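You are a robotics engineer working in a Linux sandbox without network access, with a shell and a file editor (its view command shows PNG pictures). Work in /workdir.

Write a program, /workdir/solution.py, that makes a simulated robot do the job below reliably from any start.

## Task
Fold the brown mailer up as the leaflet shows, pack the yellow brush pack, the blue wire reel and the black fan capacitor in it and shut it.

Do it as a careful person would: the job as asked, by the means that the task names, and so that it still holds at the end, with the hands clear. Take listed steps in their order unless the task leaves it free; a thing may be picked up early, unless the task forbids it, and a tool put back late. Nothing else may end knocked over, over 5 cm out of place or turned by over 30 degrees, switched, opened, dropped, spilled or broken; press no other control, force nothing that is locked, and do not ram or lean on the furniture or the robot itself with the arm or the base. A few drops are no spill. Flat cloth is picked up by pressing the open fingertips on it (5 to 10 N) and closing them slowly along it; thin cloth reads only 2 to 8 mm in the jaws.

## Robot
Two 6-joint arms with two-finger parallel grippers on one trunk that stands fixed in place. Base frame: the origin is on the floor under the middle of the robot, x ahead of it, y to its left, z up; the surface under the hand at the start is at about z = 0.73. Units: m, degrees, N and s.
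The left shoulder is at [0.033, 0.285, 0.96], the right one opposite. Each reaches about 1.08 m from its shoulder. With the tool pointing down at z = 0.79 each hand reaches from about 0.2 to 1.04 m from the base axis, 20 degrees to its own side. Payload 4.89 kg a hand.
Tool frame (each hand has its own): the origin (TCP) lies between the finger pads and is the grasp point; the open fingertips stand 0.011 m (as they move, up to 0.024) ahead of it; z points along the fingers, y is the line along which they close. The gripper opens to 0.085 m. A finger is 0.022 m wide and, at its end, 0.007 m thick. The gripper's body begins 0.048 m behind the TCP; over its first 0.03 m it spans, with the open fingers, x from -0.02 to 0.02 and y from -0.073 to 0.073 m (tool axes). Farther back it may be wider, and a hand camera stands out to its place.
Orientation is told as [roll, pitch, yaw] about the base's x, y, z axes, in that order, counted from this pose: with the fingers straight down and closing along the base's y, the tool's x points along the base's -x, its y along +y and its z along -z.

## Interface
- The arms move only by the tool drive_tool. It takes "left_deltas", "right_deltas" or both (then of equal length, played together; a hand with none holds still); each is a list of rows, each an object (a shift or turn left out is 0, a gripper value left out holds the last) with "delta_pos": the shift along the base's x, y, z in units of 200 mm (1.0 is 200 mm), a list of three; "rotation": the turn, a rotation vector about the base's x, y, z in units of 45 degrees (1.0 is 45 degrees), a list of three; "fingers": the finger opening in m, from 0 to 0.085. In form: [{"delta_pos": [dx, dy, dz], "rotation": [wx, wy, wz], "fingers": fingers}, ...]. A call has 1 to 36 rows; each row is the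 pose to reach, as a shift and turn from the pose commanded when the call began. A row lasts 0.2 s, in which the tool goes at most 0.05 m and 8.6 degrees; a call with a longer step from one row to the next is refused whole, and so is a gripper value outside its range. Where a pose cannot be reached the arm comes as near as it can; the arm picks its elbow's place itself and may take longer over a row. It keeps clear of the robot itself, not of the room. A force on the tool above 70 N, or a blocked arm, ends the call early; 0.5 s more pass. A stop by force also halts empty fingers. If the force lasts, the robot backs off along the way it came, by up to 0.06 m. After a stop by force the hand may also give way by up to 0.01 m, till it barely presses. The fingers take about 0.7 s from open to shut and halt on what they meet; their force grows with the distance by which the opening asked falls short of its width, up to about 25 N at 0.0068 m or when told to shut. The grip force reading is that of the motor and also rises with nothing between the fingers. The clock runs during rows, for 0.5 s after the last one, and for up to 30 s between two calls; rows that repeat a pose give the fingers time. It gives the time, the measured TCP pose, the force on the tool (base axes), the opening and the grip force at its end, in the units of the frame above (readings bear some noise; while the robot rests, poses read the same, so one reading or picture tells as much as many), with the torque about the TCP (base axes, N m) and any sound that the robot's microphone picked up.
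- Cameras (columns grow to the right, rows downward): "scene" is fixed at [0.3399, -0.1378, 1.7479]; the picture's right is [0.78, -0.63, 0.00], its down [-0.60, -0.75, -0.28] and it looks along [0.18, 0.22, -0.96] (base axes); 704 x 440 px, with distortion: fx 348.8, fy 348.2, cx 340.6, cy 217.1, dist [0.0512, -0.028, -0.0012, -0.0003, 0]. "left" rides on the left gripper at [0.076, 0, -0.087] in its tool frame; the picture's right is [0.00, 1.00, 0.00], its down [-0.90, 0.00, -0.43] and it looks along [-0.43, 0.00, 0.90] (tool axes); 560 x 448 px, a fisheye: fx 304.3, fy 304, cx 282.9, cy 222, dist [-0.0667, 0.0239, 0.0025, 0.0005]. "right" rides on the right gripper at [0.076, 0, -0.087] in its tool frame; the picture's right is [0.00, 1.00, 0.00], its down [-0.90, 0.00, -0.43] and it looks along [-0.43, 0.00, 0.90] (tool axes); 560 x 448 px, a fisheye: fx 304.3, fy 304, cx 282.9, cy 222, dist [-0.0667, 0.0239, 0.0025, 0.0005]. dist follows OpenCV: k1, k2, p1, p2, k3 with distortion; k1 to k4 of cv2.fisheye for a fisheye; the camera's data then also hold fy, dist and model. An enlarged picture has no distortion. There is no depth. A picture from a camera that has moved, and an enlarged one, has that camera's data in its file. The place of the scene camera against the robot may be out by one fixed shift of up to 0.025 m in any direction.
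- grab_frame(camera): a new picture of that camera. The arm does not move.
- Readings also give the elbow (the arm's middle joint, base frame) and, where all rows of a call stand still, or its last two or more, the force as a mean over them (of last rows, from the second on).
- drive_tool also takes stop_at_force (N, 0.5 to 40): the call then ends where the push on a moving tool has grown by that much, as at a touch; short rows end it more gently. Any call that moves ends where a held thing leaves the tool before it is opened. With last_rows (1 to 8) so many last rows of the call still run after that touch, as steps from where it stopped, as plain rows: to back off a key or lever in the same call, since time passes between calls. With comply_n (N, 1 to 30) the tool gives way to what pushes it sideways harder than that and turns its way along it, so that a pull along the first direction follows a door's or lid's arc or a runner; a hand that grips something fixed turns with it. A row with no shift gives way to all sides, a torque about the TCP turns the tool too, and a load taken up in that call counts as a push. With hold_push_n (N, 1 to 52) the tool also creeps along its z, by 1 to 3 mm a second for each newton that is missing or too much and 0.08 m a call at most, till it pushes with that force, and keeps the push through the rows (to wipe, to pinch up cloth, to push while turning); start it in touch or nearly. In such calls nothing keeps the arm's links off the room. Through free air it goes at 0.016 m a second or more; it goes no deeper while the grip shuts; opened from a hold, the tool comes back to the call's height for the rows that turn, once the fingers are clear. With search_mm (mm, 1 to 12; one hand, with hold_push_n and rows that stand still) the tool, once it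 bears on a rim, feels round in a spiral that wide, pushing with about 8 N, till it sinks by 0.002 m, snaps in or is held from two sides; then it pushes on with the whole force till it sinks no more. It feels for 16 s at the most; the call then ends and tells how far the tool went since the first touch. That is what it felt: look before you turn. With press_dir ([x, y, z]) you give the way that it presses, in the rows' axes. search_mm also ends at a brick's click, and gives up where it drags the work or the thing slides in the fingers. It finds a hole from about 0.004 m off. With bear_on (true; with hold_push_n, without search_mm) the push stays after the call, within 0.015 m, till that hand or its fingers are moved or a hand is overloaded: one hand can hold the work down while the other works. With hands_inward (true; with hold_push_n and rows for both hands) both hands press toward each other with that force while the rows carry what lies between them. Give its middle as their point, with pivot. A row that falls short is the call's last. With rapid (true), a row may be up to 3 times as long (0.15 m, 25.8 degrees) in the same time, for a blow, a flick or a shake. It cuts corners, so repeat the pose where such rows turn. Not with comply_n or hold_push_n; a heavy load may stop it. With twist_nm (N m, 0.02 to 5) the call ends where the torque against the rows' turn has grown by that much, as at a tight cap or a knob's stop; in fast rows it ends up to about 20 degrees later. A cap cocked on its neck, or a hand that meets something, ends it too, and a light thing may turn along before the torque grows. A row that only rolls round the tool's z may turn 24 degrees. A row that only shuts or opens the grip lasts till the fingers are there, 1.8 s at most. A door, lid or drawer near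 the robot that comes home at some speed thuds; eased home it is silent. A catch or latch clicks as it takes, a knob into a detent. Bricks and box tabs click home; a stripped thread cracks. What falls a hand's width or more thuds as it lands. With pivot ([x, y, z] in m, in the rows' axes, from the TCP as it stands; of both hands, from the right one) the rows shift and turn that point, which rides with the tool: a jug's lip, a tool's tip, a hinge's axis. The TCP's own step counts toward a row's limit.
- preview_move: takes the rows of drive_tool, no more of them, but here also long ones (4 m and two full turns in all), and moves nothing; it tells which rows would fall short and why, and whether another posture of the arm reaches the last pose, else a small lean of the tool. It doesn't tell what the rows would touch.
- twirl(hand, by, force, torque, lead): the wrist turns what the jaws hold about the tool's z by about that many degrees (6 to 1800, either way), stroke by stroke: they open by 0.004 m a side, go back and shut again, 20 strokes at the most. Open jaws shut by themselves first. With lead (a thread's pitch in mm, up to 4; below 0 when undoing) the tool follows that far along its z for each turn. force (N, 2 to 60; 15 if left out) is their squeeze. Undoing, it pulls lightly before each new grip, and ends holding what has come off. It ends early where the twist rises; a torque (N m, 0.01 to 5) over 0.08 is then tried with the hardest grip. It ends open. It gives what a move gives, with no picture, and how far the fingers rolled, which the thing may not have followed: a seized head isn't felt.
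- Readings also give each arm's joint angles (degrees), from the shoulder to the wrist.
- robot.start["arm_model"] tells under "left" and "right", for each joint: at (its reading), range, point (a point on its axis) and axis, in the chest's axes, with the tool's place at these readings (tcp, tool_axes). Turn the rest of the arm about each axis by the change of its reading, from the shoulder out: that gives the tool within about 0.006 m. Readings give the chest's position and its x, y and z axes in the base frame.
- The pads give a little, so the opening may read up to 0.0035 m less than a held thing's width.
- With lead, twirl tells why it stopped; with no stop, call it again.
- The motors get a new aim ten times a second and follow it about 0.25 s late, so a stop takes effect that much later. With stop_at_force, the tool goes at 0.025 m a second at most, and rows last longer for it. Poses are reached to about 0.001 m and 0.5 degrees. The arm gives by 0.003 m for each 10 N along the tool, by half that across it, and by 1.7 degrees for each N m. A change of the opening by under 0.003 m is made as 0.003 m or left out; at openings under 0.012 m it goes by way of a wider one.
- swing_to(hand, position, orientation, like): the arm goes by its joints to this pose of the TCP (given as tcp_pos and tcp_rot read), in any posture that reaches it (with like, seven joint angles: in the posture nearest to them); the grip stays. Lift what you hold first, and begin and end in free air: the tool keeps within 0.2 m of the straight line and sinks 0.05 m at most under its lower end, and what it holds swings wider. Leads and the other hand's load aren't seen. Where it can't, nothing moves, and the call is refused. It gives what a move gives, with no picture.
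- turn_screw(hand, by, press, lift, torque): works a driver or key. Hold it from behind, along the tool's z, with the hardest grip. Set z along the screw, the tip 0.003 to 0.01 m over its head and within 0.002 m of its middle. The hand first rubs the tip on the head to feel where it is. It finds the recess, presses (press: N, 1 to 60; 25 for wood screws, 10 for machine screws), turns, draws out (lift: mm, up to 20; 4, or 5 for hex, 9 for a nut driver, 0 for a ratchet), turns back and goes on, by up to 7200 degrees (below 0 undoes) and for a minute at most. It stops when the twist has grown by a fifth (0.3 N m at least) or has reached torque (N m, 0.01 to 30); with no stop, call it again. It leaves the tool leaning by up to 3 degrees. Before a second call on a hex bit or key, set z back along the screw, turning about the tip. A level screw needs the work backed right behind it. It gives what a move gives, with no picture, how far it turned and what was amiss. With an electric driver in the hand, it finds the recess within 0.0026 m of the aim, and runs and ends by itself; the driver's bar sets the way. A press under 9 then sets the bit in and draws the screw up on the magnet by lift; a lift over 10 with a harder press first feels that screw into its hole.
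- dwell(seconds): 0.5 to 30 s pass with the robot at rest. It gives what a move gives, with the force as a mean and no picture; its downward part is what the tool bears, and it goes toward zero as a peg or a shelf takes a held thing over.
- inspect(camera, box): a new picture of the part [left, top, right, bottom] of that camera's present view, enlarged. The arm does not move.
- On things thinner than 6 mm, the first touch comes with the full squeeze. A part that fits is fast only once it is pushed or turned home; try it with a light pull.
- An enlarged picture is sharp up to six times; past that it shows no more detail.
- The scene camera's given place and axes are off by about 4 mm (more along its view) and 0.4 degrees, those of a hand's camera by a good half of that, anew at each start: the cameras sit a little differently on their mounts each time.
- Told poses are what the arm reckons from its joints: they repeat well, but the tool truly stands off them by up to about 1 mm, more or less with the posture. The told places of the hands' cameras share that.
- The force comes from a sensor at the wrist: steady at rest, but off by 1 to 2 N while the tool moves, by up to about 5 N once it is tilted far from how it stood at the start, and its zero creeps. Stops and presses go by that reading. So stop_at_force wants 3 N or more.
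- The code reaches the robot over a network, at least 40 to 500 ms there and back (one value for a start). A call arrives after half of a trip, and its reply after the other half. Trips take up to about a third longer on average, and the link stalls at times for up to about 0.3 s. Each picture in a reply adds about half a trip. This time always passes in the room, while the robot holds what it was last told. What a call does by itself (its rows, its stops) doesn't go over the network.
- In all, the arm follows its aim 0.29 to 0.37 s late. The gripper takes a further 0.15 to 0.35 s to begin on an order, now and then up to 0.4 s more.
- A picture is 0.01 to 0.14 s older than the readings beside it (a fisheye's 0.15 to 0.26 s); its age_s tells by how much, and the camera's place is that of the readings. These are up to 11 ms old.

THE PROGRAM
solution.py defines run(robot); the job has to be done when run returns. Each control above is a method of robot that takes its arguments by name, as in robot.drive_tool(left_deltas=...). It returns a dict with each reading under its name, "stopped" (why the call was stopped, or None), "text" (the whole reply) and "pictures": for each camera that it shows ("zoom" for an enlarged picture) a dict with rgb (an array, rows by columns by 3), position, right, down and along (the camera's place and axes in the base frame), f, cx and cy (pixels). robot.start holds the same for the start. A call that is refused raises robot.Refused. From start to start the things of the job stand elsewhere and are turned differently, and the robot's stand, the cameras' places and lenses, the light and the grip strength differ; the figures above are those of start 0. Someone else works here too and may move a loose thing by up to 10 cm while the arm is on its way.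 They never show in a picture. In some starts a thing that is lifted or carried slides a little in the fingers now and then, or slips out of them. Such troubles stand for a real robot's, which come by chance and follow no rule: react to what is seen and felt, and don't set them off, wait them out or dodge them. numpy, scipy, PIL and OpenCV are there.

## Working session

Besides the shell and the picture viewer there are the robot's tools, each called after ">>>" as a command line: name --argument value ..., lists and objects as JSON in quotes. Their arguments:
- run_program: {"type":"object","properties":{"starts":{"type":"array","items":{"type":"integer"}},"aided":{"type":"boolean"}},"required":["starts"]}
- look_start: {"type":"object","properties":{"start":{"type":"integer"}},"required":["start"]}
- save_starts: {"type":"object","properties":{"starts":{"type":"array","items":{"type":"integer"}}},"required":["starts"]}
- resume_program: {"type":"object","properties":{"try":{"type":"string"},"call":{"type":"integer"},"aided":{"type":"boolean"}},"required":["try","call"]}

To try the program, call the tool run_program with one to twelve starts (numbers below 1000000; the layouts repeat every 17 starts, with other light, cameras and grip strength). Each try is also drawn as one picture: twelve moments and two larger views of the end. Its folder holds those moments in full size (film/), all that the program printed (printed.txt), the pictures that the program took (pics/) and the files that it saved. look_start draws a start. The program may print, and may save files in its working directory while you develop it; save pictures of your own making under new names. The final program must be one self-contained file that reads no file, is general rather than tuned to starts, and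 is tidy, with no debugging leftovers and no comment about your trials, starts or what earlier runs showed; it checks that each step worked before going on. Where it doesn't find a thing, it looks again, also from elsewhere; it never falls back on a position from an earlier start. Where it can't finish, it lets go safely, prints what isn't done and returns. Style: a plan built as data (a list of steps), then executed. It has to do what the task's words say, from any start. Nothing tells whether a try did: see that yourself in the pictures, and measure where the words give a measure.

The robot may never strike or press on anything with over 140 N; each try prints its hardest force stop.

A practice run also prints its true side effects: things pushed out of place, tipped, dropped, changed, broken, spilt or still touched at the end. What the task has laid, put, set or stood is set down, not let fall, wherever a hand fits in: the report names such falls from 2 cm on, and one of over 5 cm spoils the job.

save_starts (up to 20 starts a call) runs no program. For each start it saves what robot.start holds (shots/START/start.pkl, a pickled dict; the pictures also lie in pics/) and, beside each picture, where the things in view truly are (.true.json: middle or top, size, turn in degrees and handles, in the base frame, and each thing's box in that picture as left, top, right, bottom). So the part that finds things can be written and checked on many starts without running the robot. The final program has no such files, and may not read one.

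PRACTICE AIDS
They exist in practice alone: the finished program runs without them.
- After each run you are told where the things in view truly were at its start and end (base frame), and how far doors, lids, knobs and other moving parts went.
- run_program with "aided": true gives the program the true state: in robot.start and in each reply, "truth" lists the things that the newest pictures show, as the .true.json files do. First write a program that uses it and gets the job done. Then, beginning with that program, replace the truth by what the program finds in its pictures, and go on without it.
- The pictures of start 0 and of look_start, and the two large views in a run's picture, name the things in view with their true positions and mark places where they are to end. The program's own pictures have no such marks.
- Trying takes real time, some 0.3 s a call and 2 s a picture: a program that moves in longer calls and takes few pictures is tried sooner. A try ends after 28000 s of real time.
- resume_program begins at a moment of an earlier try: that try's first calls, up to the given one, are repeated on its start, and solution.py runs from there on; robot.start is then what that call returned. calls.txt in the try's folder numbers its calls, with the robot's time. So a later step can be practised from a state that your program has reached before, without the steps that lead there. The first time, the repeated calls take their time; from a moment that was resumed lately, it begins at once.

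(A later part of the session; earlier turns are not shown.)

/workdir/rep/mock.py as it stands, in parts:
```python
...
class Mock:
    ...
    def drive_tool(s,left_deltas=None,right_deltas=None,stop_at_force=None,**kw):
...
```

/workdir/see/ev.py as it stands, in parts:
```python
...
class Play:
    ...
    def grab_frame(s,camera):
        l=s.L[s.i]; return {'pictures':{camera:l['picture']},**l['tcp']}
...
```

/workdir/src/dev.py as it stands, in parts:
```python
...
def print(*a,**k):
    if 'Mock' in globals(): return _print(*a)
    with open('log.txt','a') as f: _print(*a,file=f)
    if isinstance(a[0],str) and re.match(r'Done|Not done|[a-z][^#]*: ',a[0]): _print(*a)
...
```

```bash
cd /workdir; sed -n 1150,1442p solution.py
```

```text
        self.arms.play({side: [goal.place(self.here(side, RIGHT))] * 2}, step=12, swing=2)
        self.eyes.frame = goal
        self.arms.grip(side, 30)

    def slide_back(self):
        x = self.frame.origin[0]
        back = max(0.0, np.clip(x + 40, *CLOSING_RANGE) - x)
        self.slide_box(LEFT, self.frame.moved(back, turned=FACING - self.frame.yaw))

    # Packing ---------------------------------------------------------------------------------

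    @staticmethod
    def holding(item, u, v, z, w):
        """The hand round an item whose foot is at u, v, z; it leans away from the open lid."""
        return tool((u, v + 1, z + 4.5), 0, (0, -12), item.width)._replace(w=w)

    def room(self, item, grasp):
        """How far the hand stays from the box when it takes an item."""
        pose = grasp.place(self.holding(item, 0, 0, 0, 0))
        points = self.frame.from_base(pose.p + HAND_CORNERS @ pose.R.T)
        return min(np.linalg.norm(points - np.clip(points, low, high), axis=1).min() for low, high in BOX_BOUNDS)

    def grasp_frame(self, item, former):
        """Of the ways to take an item, one that keeps the hand off the box and the wrist easy."""
        def merit(grasp):
            twist, change = abs(grasp.yaw - FACING), abs(grasp.yaw - former.yaw)
            return min(self.room(item, grasp), 25) - 0.08 * twist - 100 * (twist > 150) - 0.03 * change

        spot = self.eyes.spots[item]
        turns = FACING + np.arange(0, 360, 30) if item.round else spot.yaw + vec(0, 180)
        return max((Frame(*spot.origin, nearest_turn(yaw)) for yaw in turns), key=merit)

    def seek(self, item, views):
        """Finds an item in these views, or else from other places."""
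        elsewhere = [(pose, shift) for shift in ((0, 0), (60, 180), (60, -180)) for pose in SURVEY]
        while not self.eyes.find_item(item, views):
            if not elsewhere:
                raise Trouble(f'the {item.name} is not to be seen')
            views = self.view_from(*elsewhere.pop(0))

    def hover(self, item):
        """Brings a hand over an item for a close look; gives that hand and the frame to take it in."""
        closer = self.frame
        for _ in range(6):
            grasp = self.grasp_frame(item, closer)
            side = RIGHT if self.frame.from_base(grasp.origin)[0] > 0 else LEFT
            if self.room(item, grasp) < 6:
                self.slide_box(-side, self.frame.moved(dy=50 * side))
                self.look({})
                self.seek(item, self.views)
                continue
            above = grasp.place(self.holding(item, 0, 0, 100, 0))
            rise = max(0.0, self.arms.aim[side].p[2] - above.p[2] - 60)
            self.arms.play({side: [shifted(above, rise * UP)] + [above] * 3, -side: self.placed([ASIDE], -side)})
            self.seek(item, [self.eyes.view(HAND[side])])
            closer = self.grasp_frame(item, grasp)
            changes = closer.origin - grasp.origin, self.arms.aim[side].p - above.p, closer.yaw - grasp.yaw
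            if max(map(np.linalg.norm, changes)) < 32:
                return side, closer
        raise Trouble(f'the place of the {item.name} is unclear')

    def pick(self, item):
        """Takes an item off the table; gives the hand that holds it."""
        side, grasp = self.hover(item)
        wide = min(85.0, item.width + 30)
        heights = [100] * 3 + [item.height + 4] * 3
        self.arms.play({side: [grasp.place(self.holding(item, 0, 0, z, wide)) for z in heights]})
        if self.arms.lower(side, item.height + 4) > 4:
            raise Trouble(f'the fingers came down on the {item.name}')
        if abs(self.arms.grip(side, 0) - item.width) > 5:
            raise Trouble(f'the {item.name} is not in the fingers')
        return side

    def put_in(self, item):
        """Sets an item down in the box, and leaves the hand just over it."""
        side = self.pick(item)
        u, v = self.place_for(item)
        self.arms.carrying = True
        self.eyes.lifted.add(item)
        lifted = shifted(self.here(side, RIGHT), 100 * UP)
        wide_of_lid = side * max(290.0, abs(lifted.p[0]))
        way = [lifted, shifted(lifted, (wide_of_lid - lifted.p[0], 0, 0)), self.holding(item, wide_of_lid, -10, 100, 0)]
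        way += [self.holding(item, u, v, 100, 0)] + [self.holding(item, u, v, 30, 0)] * 3
        self.arms.play({side: self.placed(way, RIGHT)}, step=30)
        if abs(self.arms.opening(side) - item.width) > 8:
            raise Trouble(f'the {item.name} slipped out of the fingers')
        self.arms.lower(side, 29)
        self.arms.carrying = False
        self.arms.grip(side, item.width + 8)
        self.eyes.spots[item] = Frame(*self.frame.to_base((u, v, 0)), self.frame.yaw)
        self.arms.play({side: self.placed([self.holding(item, u, v, 32, item.width + 8)], RIGHT)}, step=15)
        return side

    def in_mailer(self, item):
        """An item's outline in the mailer's frame."""
        return self.frame.from_base(self.eyes.spots[item].to_base(outline_of(item)))

    def berth(self, item):
        """The side of the box for an item: the first keeps to the side that it is on."""
        first = RIGHT if self.in_mailer(ITEMS[0])[:, 0].mean() > 0 else LEFT
        return first if item == ITEMS[0] else -first

    def place_for(self, item):
        """Where to set an item down: on the floor or, if an earlier one is in the way, flat on that."""
        place = vec(self.berth(item), 1) * item.set_down
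        for earlier in ITEMS[:ITEMS.index(item)]:
            middle = self.in_mailer(earlier)[:, :2].mean(axis=0)
            if np.linalg.norm(middle - place) < 48:
                return np.clip(middle, (-28, -20), (28, 22))
        return place

    def push_aside(self, item, side):
        """Makes room for the next item with the shut fingers."""
        def beside(pushed, z):
            tip = way * (np.clip(near - 14.5, -36, 36) + pushed), np.clip(outline[:, 1].mean(), -20, 22), z
            return self.frame.place(tool(tip, 0, (0, -12)))

        way, outline = self.berth(item), self.in_mailer(item)
        near, far = np.quantile(way * outline[:, 0], (0, 1))
        travel = FLOOR_HALF_WIDTH - far
        if travel > 8:
            self.arms.play({side: [beside(0, 42)] * 4 + [beside(-4, 42)] * 2})
            if self.arms.lower(side, 34.5) < 4:
                self.arms.play({side: [beside(pushed, 7.5) for pushed in [*span(0, travel, 6), travel]]
                                + [beside(travel - 4, z) for z in (9, 42)]}, step=15)

    def pack(self, item):
        if self.is_packed(item):
            side = self.nearer_side()
            self.both(side, [tool((0, -20, z), 0, (0, -12)) for z in (200, 110)], [mirrored(ASIDE, LEFT)])
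        else:
            side = self.put_in(item)
        if item != ITEMS[-1]:
            self.push_aside(item, side)
        self.work(side, [shifted(self.here(side), (0, -15, 110))], step=25)

    def is_packed(self, item):
        self.seek(item, self.views)
        return self.eyes.in_box(self.eyes.spots[item].to_base(outline_of(item)))

    def check_packed(self, item):
        if not self.is_packed(item):
            raise Trouble(f'the {item.name} is not in the box')

    # The lid ---------------------------------------------------------------------------------

    def hold_side_wall(self, side):
        """One fingertip on the top of this side's wall, clear of where the lid comes down."""
        on_top = tool((101.5, -6, 76), 0, (42, 0), 85, (0, 42.5, 0))
        self.work(side, [shifted(on_top, (50, -25, 80)), shifted(on_top, (5, 0, 15))] + [shifted(on_top, 4 * UP)] * 3)
        self.arms.bear_down(side, 36, 4)

    def leave_side_wall(self, side):
        self.work(side, [shifted(self.here(side), by) for by in ((0, 0, 14), (20, 0, 30), (60, -25, 80))])

    def lid_lean(self):
        """How far the open lid leans over the box."""
        return self.eyes.folds['back wall'] + self.eyes.folds['lid'] - 90

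    def fold_wing(self, side):
        def behind(a):
            along, out = vec(cos(a), -sin(a), 0), vec(sin(a), cos(a), 0)
            lid_gives = ramp(a, [-30, 0, 40, 90, 130, 160], [0, 0, -12, -4, 10, 17])
            lean = [ramp(a, [0, 45, 90, 130, 160], tilts) for tilts in ([55, 55, 45, 30, 15], [12, 0, -15, -32, -38])]
            hinge = vec(92.2, 69 - 67 * sin(self.lid_lean()) + lid_gives, 142)
            return touching(hinge + 51 * along + 1.5 * out, out, 0, lean)

        self.work(side, [shifted(behind(-25), (70, -90, 60))])
        self.hold_side_wall(-side)
        self.work(side, [shifted(behind(-25), (40, 0, 0))] + [behind(a) for a in span(-25, 152, 10)])
        self.arms.wait(SET_TIME)
        self.work(side, [behind(a) for a in span(152, 75, 12)] + [shifted(behind(75), (50, -40, 30))])
        self.leave_side_wall(-side)

    def nearer_side(self):
        return LEFT if self.frame.origin[1] > 0 else RIGHT

    def fold_tuck(self):
        def pinching(a, w=0.0, out=0.0):
            hinge = vec(0, ramp(a, [0, 60], [64 - 124 * sin(lean), 94]),
                        ramp(a, [0, 30, 60], [74.5 + 124 * cos(lean), 198, 195.5]))
            return tool(hinge + (34 + out) * vec(0, -sin(a), cos(a)), 90, (0, -a), w)

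        side, lean = self.nearer_side(), self.lid_lean()
        self.work(side, [tool((150, -20, 350), 70, (15, 0), 70)])
        self.hold_side_wall(-side)
        self.work(side, [pinching(0, 70, 60), pinching(0, 70)] + [pinching(0, w) for w in (50, 30, 10, 0, 0, 0)])
        self.work(side, [pinching(a) for a in span(0, 80, 7)])
        self.work(side, [pinching(a) for a in span(80, 44, 8)] + [pinching(44, 50)] * 4 + [pinching(44, 50, 60)])
        self.leave_side_wall(-side)

    def shut_lid(self):
        """Carries lid and tuck down between the fingers till the tuck is in, then presses it home."""
        def on_lid(a, r, face=1.5):
            return vec(0, 64, 74.6) + r * vec(0, -cos(a), sin(a)) + face * vec(0, sin(a), cos(a))

        def on_tuck(a, t, r):
            return on_lid(a, 124.3, 0) + r * vec(0, -cos(a - t), sin(a - t)) + 1.5 * vec(0, sin(a - t), cos(a - t))

        def pushing(t):
            w = ramp(t, [55, 80], [80, 56])
            return tool(on_tuck(ramp(t, [45, 70, 90], [upright, 80, 78]), t, 44), 90, (0, 18), w, (0, w / 2, 0))

        def cradling(a):
            t = ramp(a, [55, 78], [112, 90])
            back, front = on_lid(a, ramp(t, [90, 110], [97, 82.3])), on_tuck(a, t, ramp(t, [90, 110], [44, 40]))
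            lean = np.degrees(np.arctan2(front[2] - back[2], back[1] - front[1]))
            return tool((back + front) / 2, 90, (0, lean), np.linalg.norm(back - front))

        def pressing(a, w=85.0, lean=12.0):
            return tool(on_lid(a, 82.3), 90, (0, lean), w, (0, -w / 2, 0))

        side, upright = self.nearer_side(), 90 - self.lid_lean()
        self.work(side, [shifted(pushing(35), (70, -50, 80))])
        self.hold_side_wall(-side)
        self.work(side, [shifted(pushing(35), 30 * UP)] + [pushing(t) for t in [*span(35, 90, 5), 90]])
        self.work(side, [cradling(a) for a in [*span(78, 50, 4), 50, 50, *span(47, 24, 3)]])
        entered = cradling(24)
        lean = np.degrees(np.arcsin(-entered.R[1, 2]))
        self.work(side, [pressing(24, ramp(k, [0, 1], [entered.w, 85]), ramp(k, [0, 1], [lean, 12]))
                         for k in span(0, 1, 0.125)])
        self.work(side, [pressing(a) for a in span(24, -1, 3)])
        self.arms.wait(SET_TIME + 3)
        self.work(side, [shifted(pressing(0), z * UP) for z in (5, 10, 20, 40, 100)])
        self.leave_side_wall(-side)


# ---------------------------------------------------------------------------------------------
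# The plan: each step, the angles that its panels have to rest at afterwards, and a further check
# ---------------------------------------------------------------------------------------------

Step = namedtuple('Step', 'title action arguments folds check', defaults=((), {}, None))
Rest = namedtuple('Rest', 'usual least')


def sided(title, action, order, folds, check=None):
    return [Step(title.format(HAND[side]), action, (side,),
                 {f'{HAND[side]} {panel}': rest for panel, rest in folds.items()}, check) for side in order]


PLAN = [
    Step('find the blank', Job.find_blank),
    Step('survey the table', Job.survey),
    Step("slide the blank to the table's edge", Job.bring_to_edge),
    Step('raise the back wall', Job.raise_back_wall, folds={'back wall': Rest(76, 68)}),
    Step('raise the front wall', Job.raise_front_wall, folds={'front wall': Rest(87, 83)}),
    *sided('turn in the {} ears', Job.turn_ears, (RIGHT, LEFT), {'front ear': Rest(91, 80), 'back ear': Rest(91, 80)}),
    *sided('raise the {} outer wall', Job.raise_outer_wall, (LEFT, RIGHT), {'outer wall': Rest(43, 33)}),
    *sided('roll down the {} inner wall', Job.roll_inner_wall, (RIGHT, LEFT),
           {'outer wall': Rest(90, 80), 'inner wall': Rest(90, 78)}, Job.check_tabs),
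    Step("slide the box back from the table's edge", Job.slide_back),
    *[Step(f'pack the {item.name}', Job.pack, (item,), check=Job.check_packed) for item in ITEMS],
    *sided('fold the {} wing', Job.fold_wing, (RIGHT, LEFT), {'wing': Rest(95, 87)}),
    Step('fold the tuck', Job.fold_tuck, folds={'tuck': Rest(49, 30)}),
    Step('shut the lid', Job.shut_lid, folds={'lid': Rest(90, 80), 'tuck': Rest(90, 75)}),
]


def verify(job, step):
    job.look({crease: rest.usual for crease, rest in step.folds.items()})
    for crease, rest in step.folds.items():
        if job.eyes.folds[crease] < rest.least:
            raise Trouble(f'the {crease} rests at {job.eyes.folds[crease]:.0f} degrees')
    if step.check:
        step.check(job, *step.arguments)


def carry_out(job, step, attempts=4):
    """Does a step, and again if it has not worked; gives whether it has in the end."""
    def goes_well(action, *arguments):
        try:
            action(job, *arguments)
            return True
        except Exception as trouble:
            print(f'{step.title}: {trouble}')
            return False

    for _ in range(attempts):
        ran = goes_well(step.action, *step.arguments)
        if not ran:
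            goes_well(Job.let_go)
        if goes_well(verify, step) and (ran or step.folds):
            return True
    return False


def run(robot):
    job = Job(robot)
    for number, step in enumerate(PLAN):
        if not carry_out(job, step):
            print('Not done: ' + '; '.join(step.title for step in PLAN[number:]))
            return
    print('Done.')
```

```bash
cd /workdir; python3 - <<'E'
import cv2,numpy as np,glob
out=[]
for s in (223,225):
    r=f'runs/047_start{s}/pics/'
    fs=sorted(glob.glob(r+'*_right.png'))
    print(s,[f[-13:-10] for f in fs])
    fs=[f for f in fs if 228<int(f[-13:-10])<278]
    row=[]
    for f in fs[:7]:
        im=cv2.resize(cv2.imread(f),None,fx=.55,fy=.55); cv2.putText(im,f'{s} '+f[-13:-10],(4,18),0,.6,(255,255,255),2); row.append(im)
    while len(row)<7: row.append(0*row[0])
    out.append(np.hstack(row[2:7]))
cv2.imwrite('/tmp/a.png',np.vstack(out))
E
```

```text
223 ['000', '003', '007', '019', '023', '027', '031', '042', '052', '056', '081', '097', '113', '129', '144', '160', '188', '222', '230', '232', '247', '250', '257', '259', '275', '293', '308', '323', '337', '354']
225 ['000', '003', '007', '019', '023', '026', '030', '042', '055', '058', '085', '101', '118', '134', '150', '166', '196', '230', '238', '240', '255', '258', '265', '267', '282', '297', '312', '326', '341', '357']
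```

View /tmp/a.png

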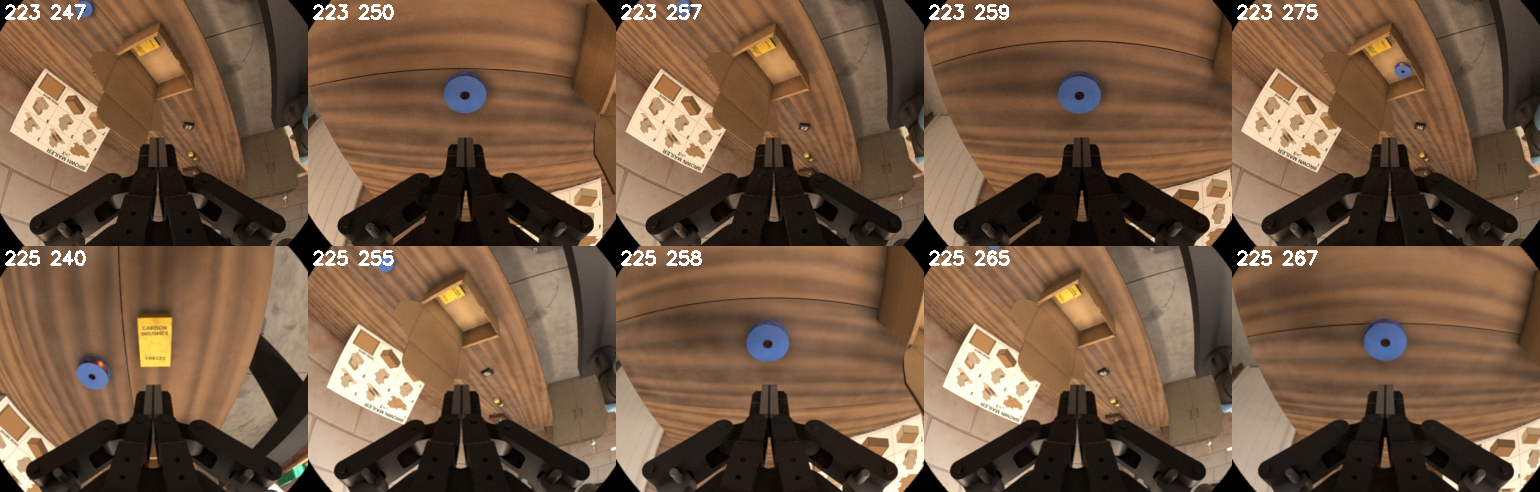

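```bash
cd /workdir; sed -n 200,232p runs/047_start223/calls.txt; cat mk.sh; sed -n 134,272p solution.py
```

```text
200 450.2 s drive_tool
201 453.4 s drive_tool
202 456.6 s drive_tool
203 458.4 s drive_tool
204 461.4 s drive_tool
205 461.6 s grab_frame
206 461.9 s grab_frame
207 466.3 s drive_tool
208 466.5 s grab_frame
209 468.9 s drive_tool
210 471.1 s drive_tool
211 473.5 s drive_tool
212 475.5 s drive_tool
213 478.7 s drive_tool
214 478.9 s grab_frame
215 479.1 s grab_frame
216 483.5 s drive_tool
217 483.7 s grab_frame
218 486.0 s drive_tool
219 488.2 s drive_tool
220 490.6 s drive_tool
221 496.9 s drive_tool
222 500.1 s drive_tool
223 501.1 s drive_tool
224 503.1 s drive_tool
225 504.5 s drive_tool
226 506.5 s drive_tool
227 509.7 s drive_tool
228 512.7 s drive_tool
229 514.6 s drive_tool
230 517.6 s drive_tool
231 517.8 s grab_frame
232 518.0 s grab_frame
#!/bin/bash
# ./mk.sh true|dev|final [extra files]
cd /workdir; m=$1; shift
case $m in
 true) cat src/a_motion.py src/b_model.py src/dev_true.py src/c_job.py src/d_plan.py src/dev.py "$@" > solution.py;;
 dev) cat src/a_motion.py src/b_model.py src/b_sight.py src/c_job.py src/d_plan.py src/dev.py "$@" > solution.py;;
 final) cat src/a_motion.py src/b_model.py src/b_sight.py src/c_job.py src/d_plan.py | grep -v '^\s*log(' > solution.py;;
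esac
python3 -m py_compile solution.py
class Arms:
    """Drives both hands through poses given in the base frame."""

    def __init__(self, robot):
        self.robot, self.reply = robot, robot.start
        self.aim = {side: self.pose(side) for side in HAND}
        self.heard, self.carrying = '', False

    def reading(self, side, name):
        return np.asarray(self.reply[f'{HAND[side]}_{name}'], float)

    def opening(self, side):
        return 1000 * float(self.reading(side, 'gripper_width'))

    def pose(self, side):
        R = Rotation.from_euler('xyz', self.reading(side, 'tcp_rot'), degrees=True).as_matrix()
        opening = float(np.clip(self.opening(side), 0, 85))
        return Pose(1000 * self.reading(side, 'tcp_pos'), R @ TOOL_DOWN_BASE, opening)

    def force(self, side):
        return self.reading(side, 'contact_force')

    def _rows(self, start, poses, step, swing):
        rows = []
        for goal in poses:
            rotation = turn_between(start.R, goal.R)
            n = max(1, int(np.ceil(max(np.linalg.norm(goal.p - start.p) / step,
                                       np.linalg.norm(rotation) / swing) - 1e-6)))
            rows += [Pose(start.p + (goal.p - start.p) * k / n, turn(rotation * k / n) @ start.R,
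                          start.w + (goal.w - start.w) * k / n) for k in range(1, n + 1)]
            start = goal
        return rows

    def _take_stock(self, reply, short=()):
        """Where a hand was stopped or fell short, its next rows count from its measured pose."""
        self.reply = reply
        self.heard += reply['text']
        for side in HAND if reply['stopped'] else short:
            self.aim[side] = self.pose(side)._replace(w=self.aim[side].w)
        return reply['stopped'] or ''

    def move(self, paths, step=45.0, swing=8.4, jolts=1, **options):
        """Plays {side: [pose, ...]}, at most step mm and swing degrees a row. It goes on where only
        the card has left the fingers and, slowly and feeling its way, after a single stop by force.

        Gives why the robot stopped or fell short, or None."""
        rows = {side: self._rows(self.aim[side], poses, step, swing) for side, poses in paths.items()}
        count = max(map(len, rows.values()))
        rows = {side: (r + r[-1:] * count)[:count] for side, r in rows.items()}
        for first in range(0, count, 36):
            batch = {side: r[first:first + 36] for side, r in rows.items()}
            deltas = {f'{HAND[side]}_deltas': [
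                {'delta_pos': ((pose.p - self.aim[side].p) / 200).tolist(),
                 'rotation': (turn_between(self.aim[side].R, pose.R) / 45).tolist(),
                 'fingers': float(np.clip(pose.w, 0, 85)) / 1000} for pose in poses]
                for side, poses in batch.items()}
            reply = self.robot.drive_tool(**deltas, **options)
            self.aim.update({side: poses[-1] for side, poses in batch.items()})
            meant = dict(self.aim)
            short = [side for side in batch if f'{HAND[side]} hand out of reach' in reply['text']]
            stopped = self._take_stock(reply, short)
            jolted = OVERLOAD in stopped
            if (jolted and jolts) or (LOST in stopped and not self.carrying):
                row = first + int((re.findall(r'row (\d+)', stopped) or [36])[0])
                for side in HAND.keys() - paths.keys():
                    self.move({side: [meant[side]]}, step=8)
                rest = {side: r[min(row - jolted, count - 1):] for side, r in rows.items()}
                return self.move(rest, step, swing, jolts - jolted, **{**(WARY if jolted else {}), **options})
            if stopped:
                return stopped
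            if any(np.linalg.norm(self.aim[side].p - meant[side].p) > 10 for side in short):
                return 'the pose is out of reach'
        return None

    def play(self, paths, **options):
        stopped = self.move(paths, **options)
        if stopped:
            raise Trouble(f'a move did not reach its end ({stopped})')

    def grip(self, side, opening):
        """Sets the fingers; gives the opening that they came to."""
        self.move({side: [self.aim[side]._replace(w=opening)] * 2})
        return self.opening(side)

    def wait(self, seconds):
        self._take_stock(self.robot.dwell(seconds=seconds))

    def press(self, side, force, gap, rest=None, stiffness=3.2):
        """Closes a gap below the fingers and leans on what is there; gives how far the aim sank."""
        rest = self.force(side) if rest is None else rest
        sunk, limit = 0.0, gap + force / stiffness + 8
        for attempt in range(9):
            felt = (self.force(side) - rest)[2]
            if abs(felt - force) < max(1.2, 0.12 * force) or (felt < force and sunk >= limit):
                break
            advance = (force - felt) / stiffness + (gap if attempt == 0 else 1.0 if felt < 0.5 else 0.0)
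            advance = min(advance, limit - sunk)
            self.play({side: [shifted(self.aim[side], -advance * UP)] * 2}, step=8)
            sunk += advance
        if (self.force(side) - rest)[2] < force / 2:
            raise Trouble(f'the {HAND[side]} hand found nothing to press on')
        return sunk

    def bear_down(self, side, force, gap):
        """Presses down, and eases off any sideways push that comes with it."""
        rest = self.force(side)
        self.press(side, force, gap)
        for _ in range(3):
            sideways = (self.force(side) - rest) * vec(1, 1, 0)
            if np.linalg.norm(sideways) < 1.5:
                break
            self.play({side: [shifted(self.aim[side], sideways / 3.5)] * 2})

    def lower(self, side, depth, force=6.0):
        """Sinks slowly till the hand bears on something; gives the depth that was left."""
        rest, goal = self.force(side), shifted(self.aim[side], -depth * UP)
        for _ in range(4):
            stopped = self.move({side: [goal]}, step=3, stop_at_force=force)
            if stopped and LOST in stopped:
                raise Trouble('the thing slipped out of the fingers')
            if not stopped or (self.force(side) - rest)[2] > force / 3:
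                break
        return self.pose(side).p[2] - goal.p[2]


# ---------------------------------------------------------------------------------------------
# The mailer and the things to be packed
# ---------------------------------------------------------------------------------------------

CARD = 3.0
Panel = namedtuple('Panel', 'parent crease hinge axis outline')
Item = namedtuple('Item', 'name colour width length height round set_down')
PACK = Item('yellow brush pack', 'yellow', 40.0, 70.0, 16.0, False, (26, 8))
REEL = Item('blue wire reel', 'blue', 52.0, 52.0, 17.0, True, (27, -17))
CAPACITOR = Item('black fan capacitor', 'black', 38.0, 46.0, 17.0, False, (3, 21))
ITEMS = PACK, REEL, CAPACITOR
BOX_BOUNDS = (vec(-105, -66, 0), vec(105, 66, 77)), (vec(-157, 46, 0), vec(157, 72, 270))
```

```bash
cd /workdir; cat > solution.py <<'E'
def run(robot):
    def show(tag, r):
        print(tag, r['right_tcp_pos'], r['right_contact_force'], r['right_gripper_width'], r['stopped'])
        robot.grab_frame(camera='right')
    show('over', robot.start)
    show('down', robot.drive_tool(right_deltas=[{'delta_pos': [0, 0, -3 * k / 200]} for k in range(1, 8)], stop_at_force=6))
    show('shut', robot.drive_tool(right_deltas=[{'fingers': 0}] * 2))
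E
```

```text
(no output)
```

>>> resume_program --try "047_start223" --call 209 --aided true

```text
start 223: the program ran to its end; ended at 474 s after 5 calls; force stops 0; side effects: none; picture: runs/048_start223/film.png
truly, at the start (base frame, m): brown mailer middle [0.474, 0.119, 0.731], turned -70.0 degrees; yellow brush pack middle [0.496, -0.244, 0.738], turned -27.0 degrees; brown mailer inside top [0.478, 0.12, 0.733], turned -70.0 degrees; blue wire reel middle [0.579, -0.189, 0.738], turned -89.0 degrees; black fan capacitor middle [0.567, 0.447, 0.738], turned -126.0 degrees; brown mailer right inner wall middle [0.55, -0.087, 0.731], turned to 0.0 degrees (shut 90.0, open 0.0); brown mailer left lid wing middle [0.621, 0.3, 0.731], turned to 0.0 degrees (shut 90.0, open 0.0); brown mailer left back ear middle [0.523, 0.274, 0.731], turned to 0.0 degrees (shut 90.0, open 0.0); brown mailer right wall top middle [0.536, -0.05, 0.731], turned to 0.0 degrees (shut 90.0, open 0.0); brown mailer right outer wall middle [0.522, -0.013, 0.731], turned to 0.0 degrees (shut 90.0, open 0.0); brown mailer lid middle [0.661, 0.188, 0.731], turned to -0.0 degrees (shut 90.0, open 0.0); brown mailer back wall middle [0.569, 0.154, 0.731], turned to -0.0 degrees (shut 90.0, open 0.0); brown mailer right front ear middle [0.425, -0.036, 0.731], turned to -0.0 degrees (shut 90.0, open 0.0); brown mailer left outer wall middle [0.426, 0.25, 0.731], turned to 0.0 degrees (shut 90.0, open 0.0); brown mailer right back ear middle [0.612, 0.032, 0.731], turned to 0.0 degrees (shut 90.0, open 0.0); brown mailer left wall top middle [0.412, 0.288, 0.731], turned to 0.0 degrees (shut 90.0, open 0.0)
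truly, at the end (base frame, m): brown mailer middle [0.499, 0.074, 0.731], turned -90.0 degrees; yellow brush pack middle [0.508, 0.014, 0.741], turned -90.0 degrees; brown mailer inside top [0.503, 0.074, 0.733], turned -90.0 degrees; blue wire reel middle [0.615, -0.233, 0.738], turned -94.0 degrees; black fan capacitor middle [0.567, 0.447, 0.738], turned -126.0 degrees; brown mailer right back ear middle [0.535, -0.026, 0.767], turned to 89.6 degrees (shut 90.0, open 0.0); brown mailer right outer wall middle [0.499, -0.03, 0.768], turned to 89.6 degrees (shut 90.0, open 0.0); brown mailer right lid wing middle [0.565, -0.046, 0.867], turned to 0.9 degrees (shut 90.0, open 0.0); brown mailer right inner wall middle [0.499, -0.023, 0.768], turned to 88.6 degrees (shut 90.0, open 0.0); brown mailer right wall top middle [0.499, -0.026, 0.804], turned to 90.9 degrees (shut 90.0, open 0.0); brown mailer right front ear middle [0.464, -0.026, 0.767], turned to 89.6 degrees (shut 90.0, open 0.0); brown mailer back wall middle [0.564, 0.074, 0.768], turned to 89.3 degrees (shut 90.0, open 0.0); brown mailer lid middle [0.566, 0.074, 0.867], turned to -0.9 degrees (shut 90.0, open 0.0); brown mailer front wall middle [0.435, 0.074, 0.768], turned to 89.3 degrees (shut 90.0, open 0.0); brown mailer left lid wing middle [0.566, 0.193, 0.867], turned to 0.0 degrees (shut 90.0, open 0.0); brown mailer tuck flap middle [0.568, 0.074, 0.962], turned to 1.1 degrees (shut 90.0, open 0.0)
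truly, parts that move: brown mailer right inner wall turns from 90 (shut) to 0 (open) degrees: 0 at the start, 0 to 108.9 on the way, 88.6 at the end; brown mailer left lid wing turns from 90 (shut) to 0 (open) degrees: 0 at the start, 0 to 0 on the way, 0 at the end; brown mailer left back ear turns from 90 (shut) to 0 (open) degrees: 0 at the start, -3.6 to 155 on the way, 89.6 at the end; brown mailer right wall top turns from 90 (shut) to 0 (open) degrees: 0 at the start, 0 to 99.6 on the way, 90.9 at the end; brown mailer right outer wall turns from 90 (shut) to 0 (open) degrees: 0 at the start, -0.7 to 90.4 on the way, 89.6 at the end; brown mailer lid turns from 90 (shut) to 0 (open) degrees: -0 at the start, -8.1 to 17 on the way, -0.9 at the end; brown mailer back wall turns from 90 (shut) to 0 (open) degrees: -0 at the start, -1 to 89.8 on the way, 89.3 at the end; brown mailer right front ear turns from 90 (shut) to 0 (open) degrees: -0 at the start, -27.9 to 155.5 on the way, 89.6 at the end
over [0.574, -0.19, 0.7747] [0.7, 1.2, 0.6] 0.0818 None
down [0.5742, -0.1899, 0.754] [0.1, 0.8, 0.6] 0.0818 None
shut [0.5739, -0.19, 0.7553] [0.7, 2.0, 4.2] 0.0 None
```

```bash
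cd /workdir; cp old/final3.py solution.py; ls runs/048_start223/pics; python3 - <<'E'
import cv2,numpy as np,glob
fs=['runs/047_start223/pics/250_right.png']+sorted(glob.glob('runs/048_start223/pics/*_right.png'))
row=[]
for f in fs[:6]:
    im=cv2.resize(cv2.imread(f),None,fx=.6,fy=.6); cv2.putText(im,f[5:8]+' '+f[-13:-10],(4,18),0,.6,(255,255,255),2); row.append(im)
cv2.imwrite('/tmp/a.png',np.hstack(row))
E
```

```text
253_right.json
253_right.png
255_right.json
255_right.png
257_right.json
257_right.png
```

View /tmp/a.png

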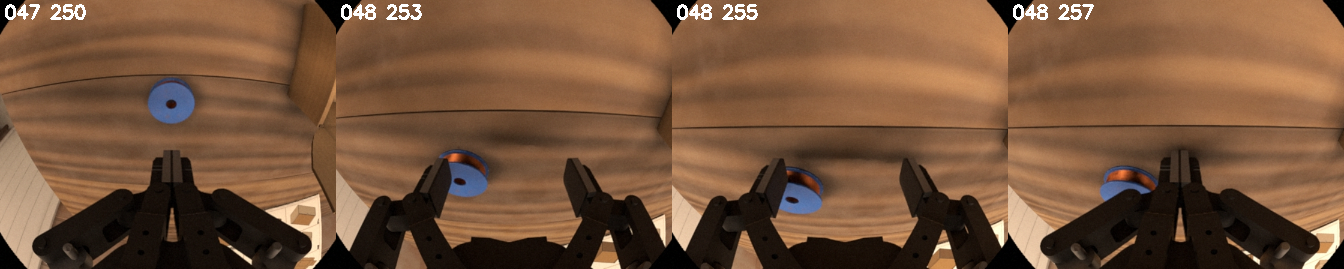

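```bash
cd /workdir; md5sum solution.py old/final3.py
```

```text
6905e5612bfb37718676e9c79491c373  solution.py
6905e5612bfb37718676e9c79491c373  old/final3.py
```

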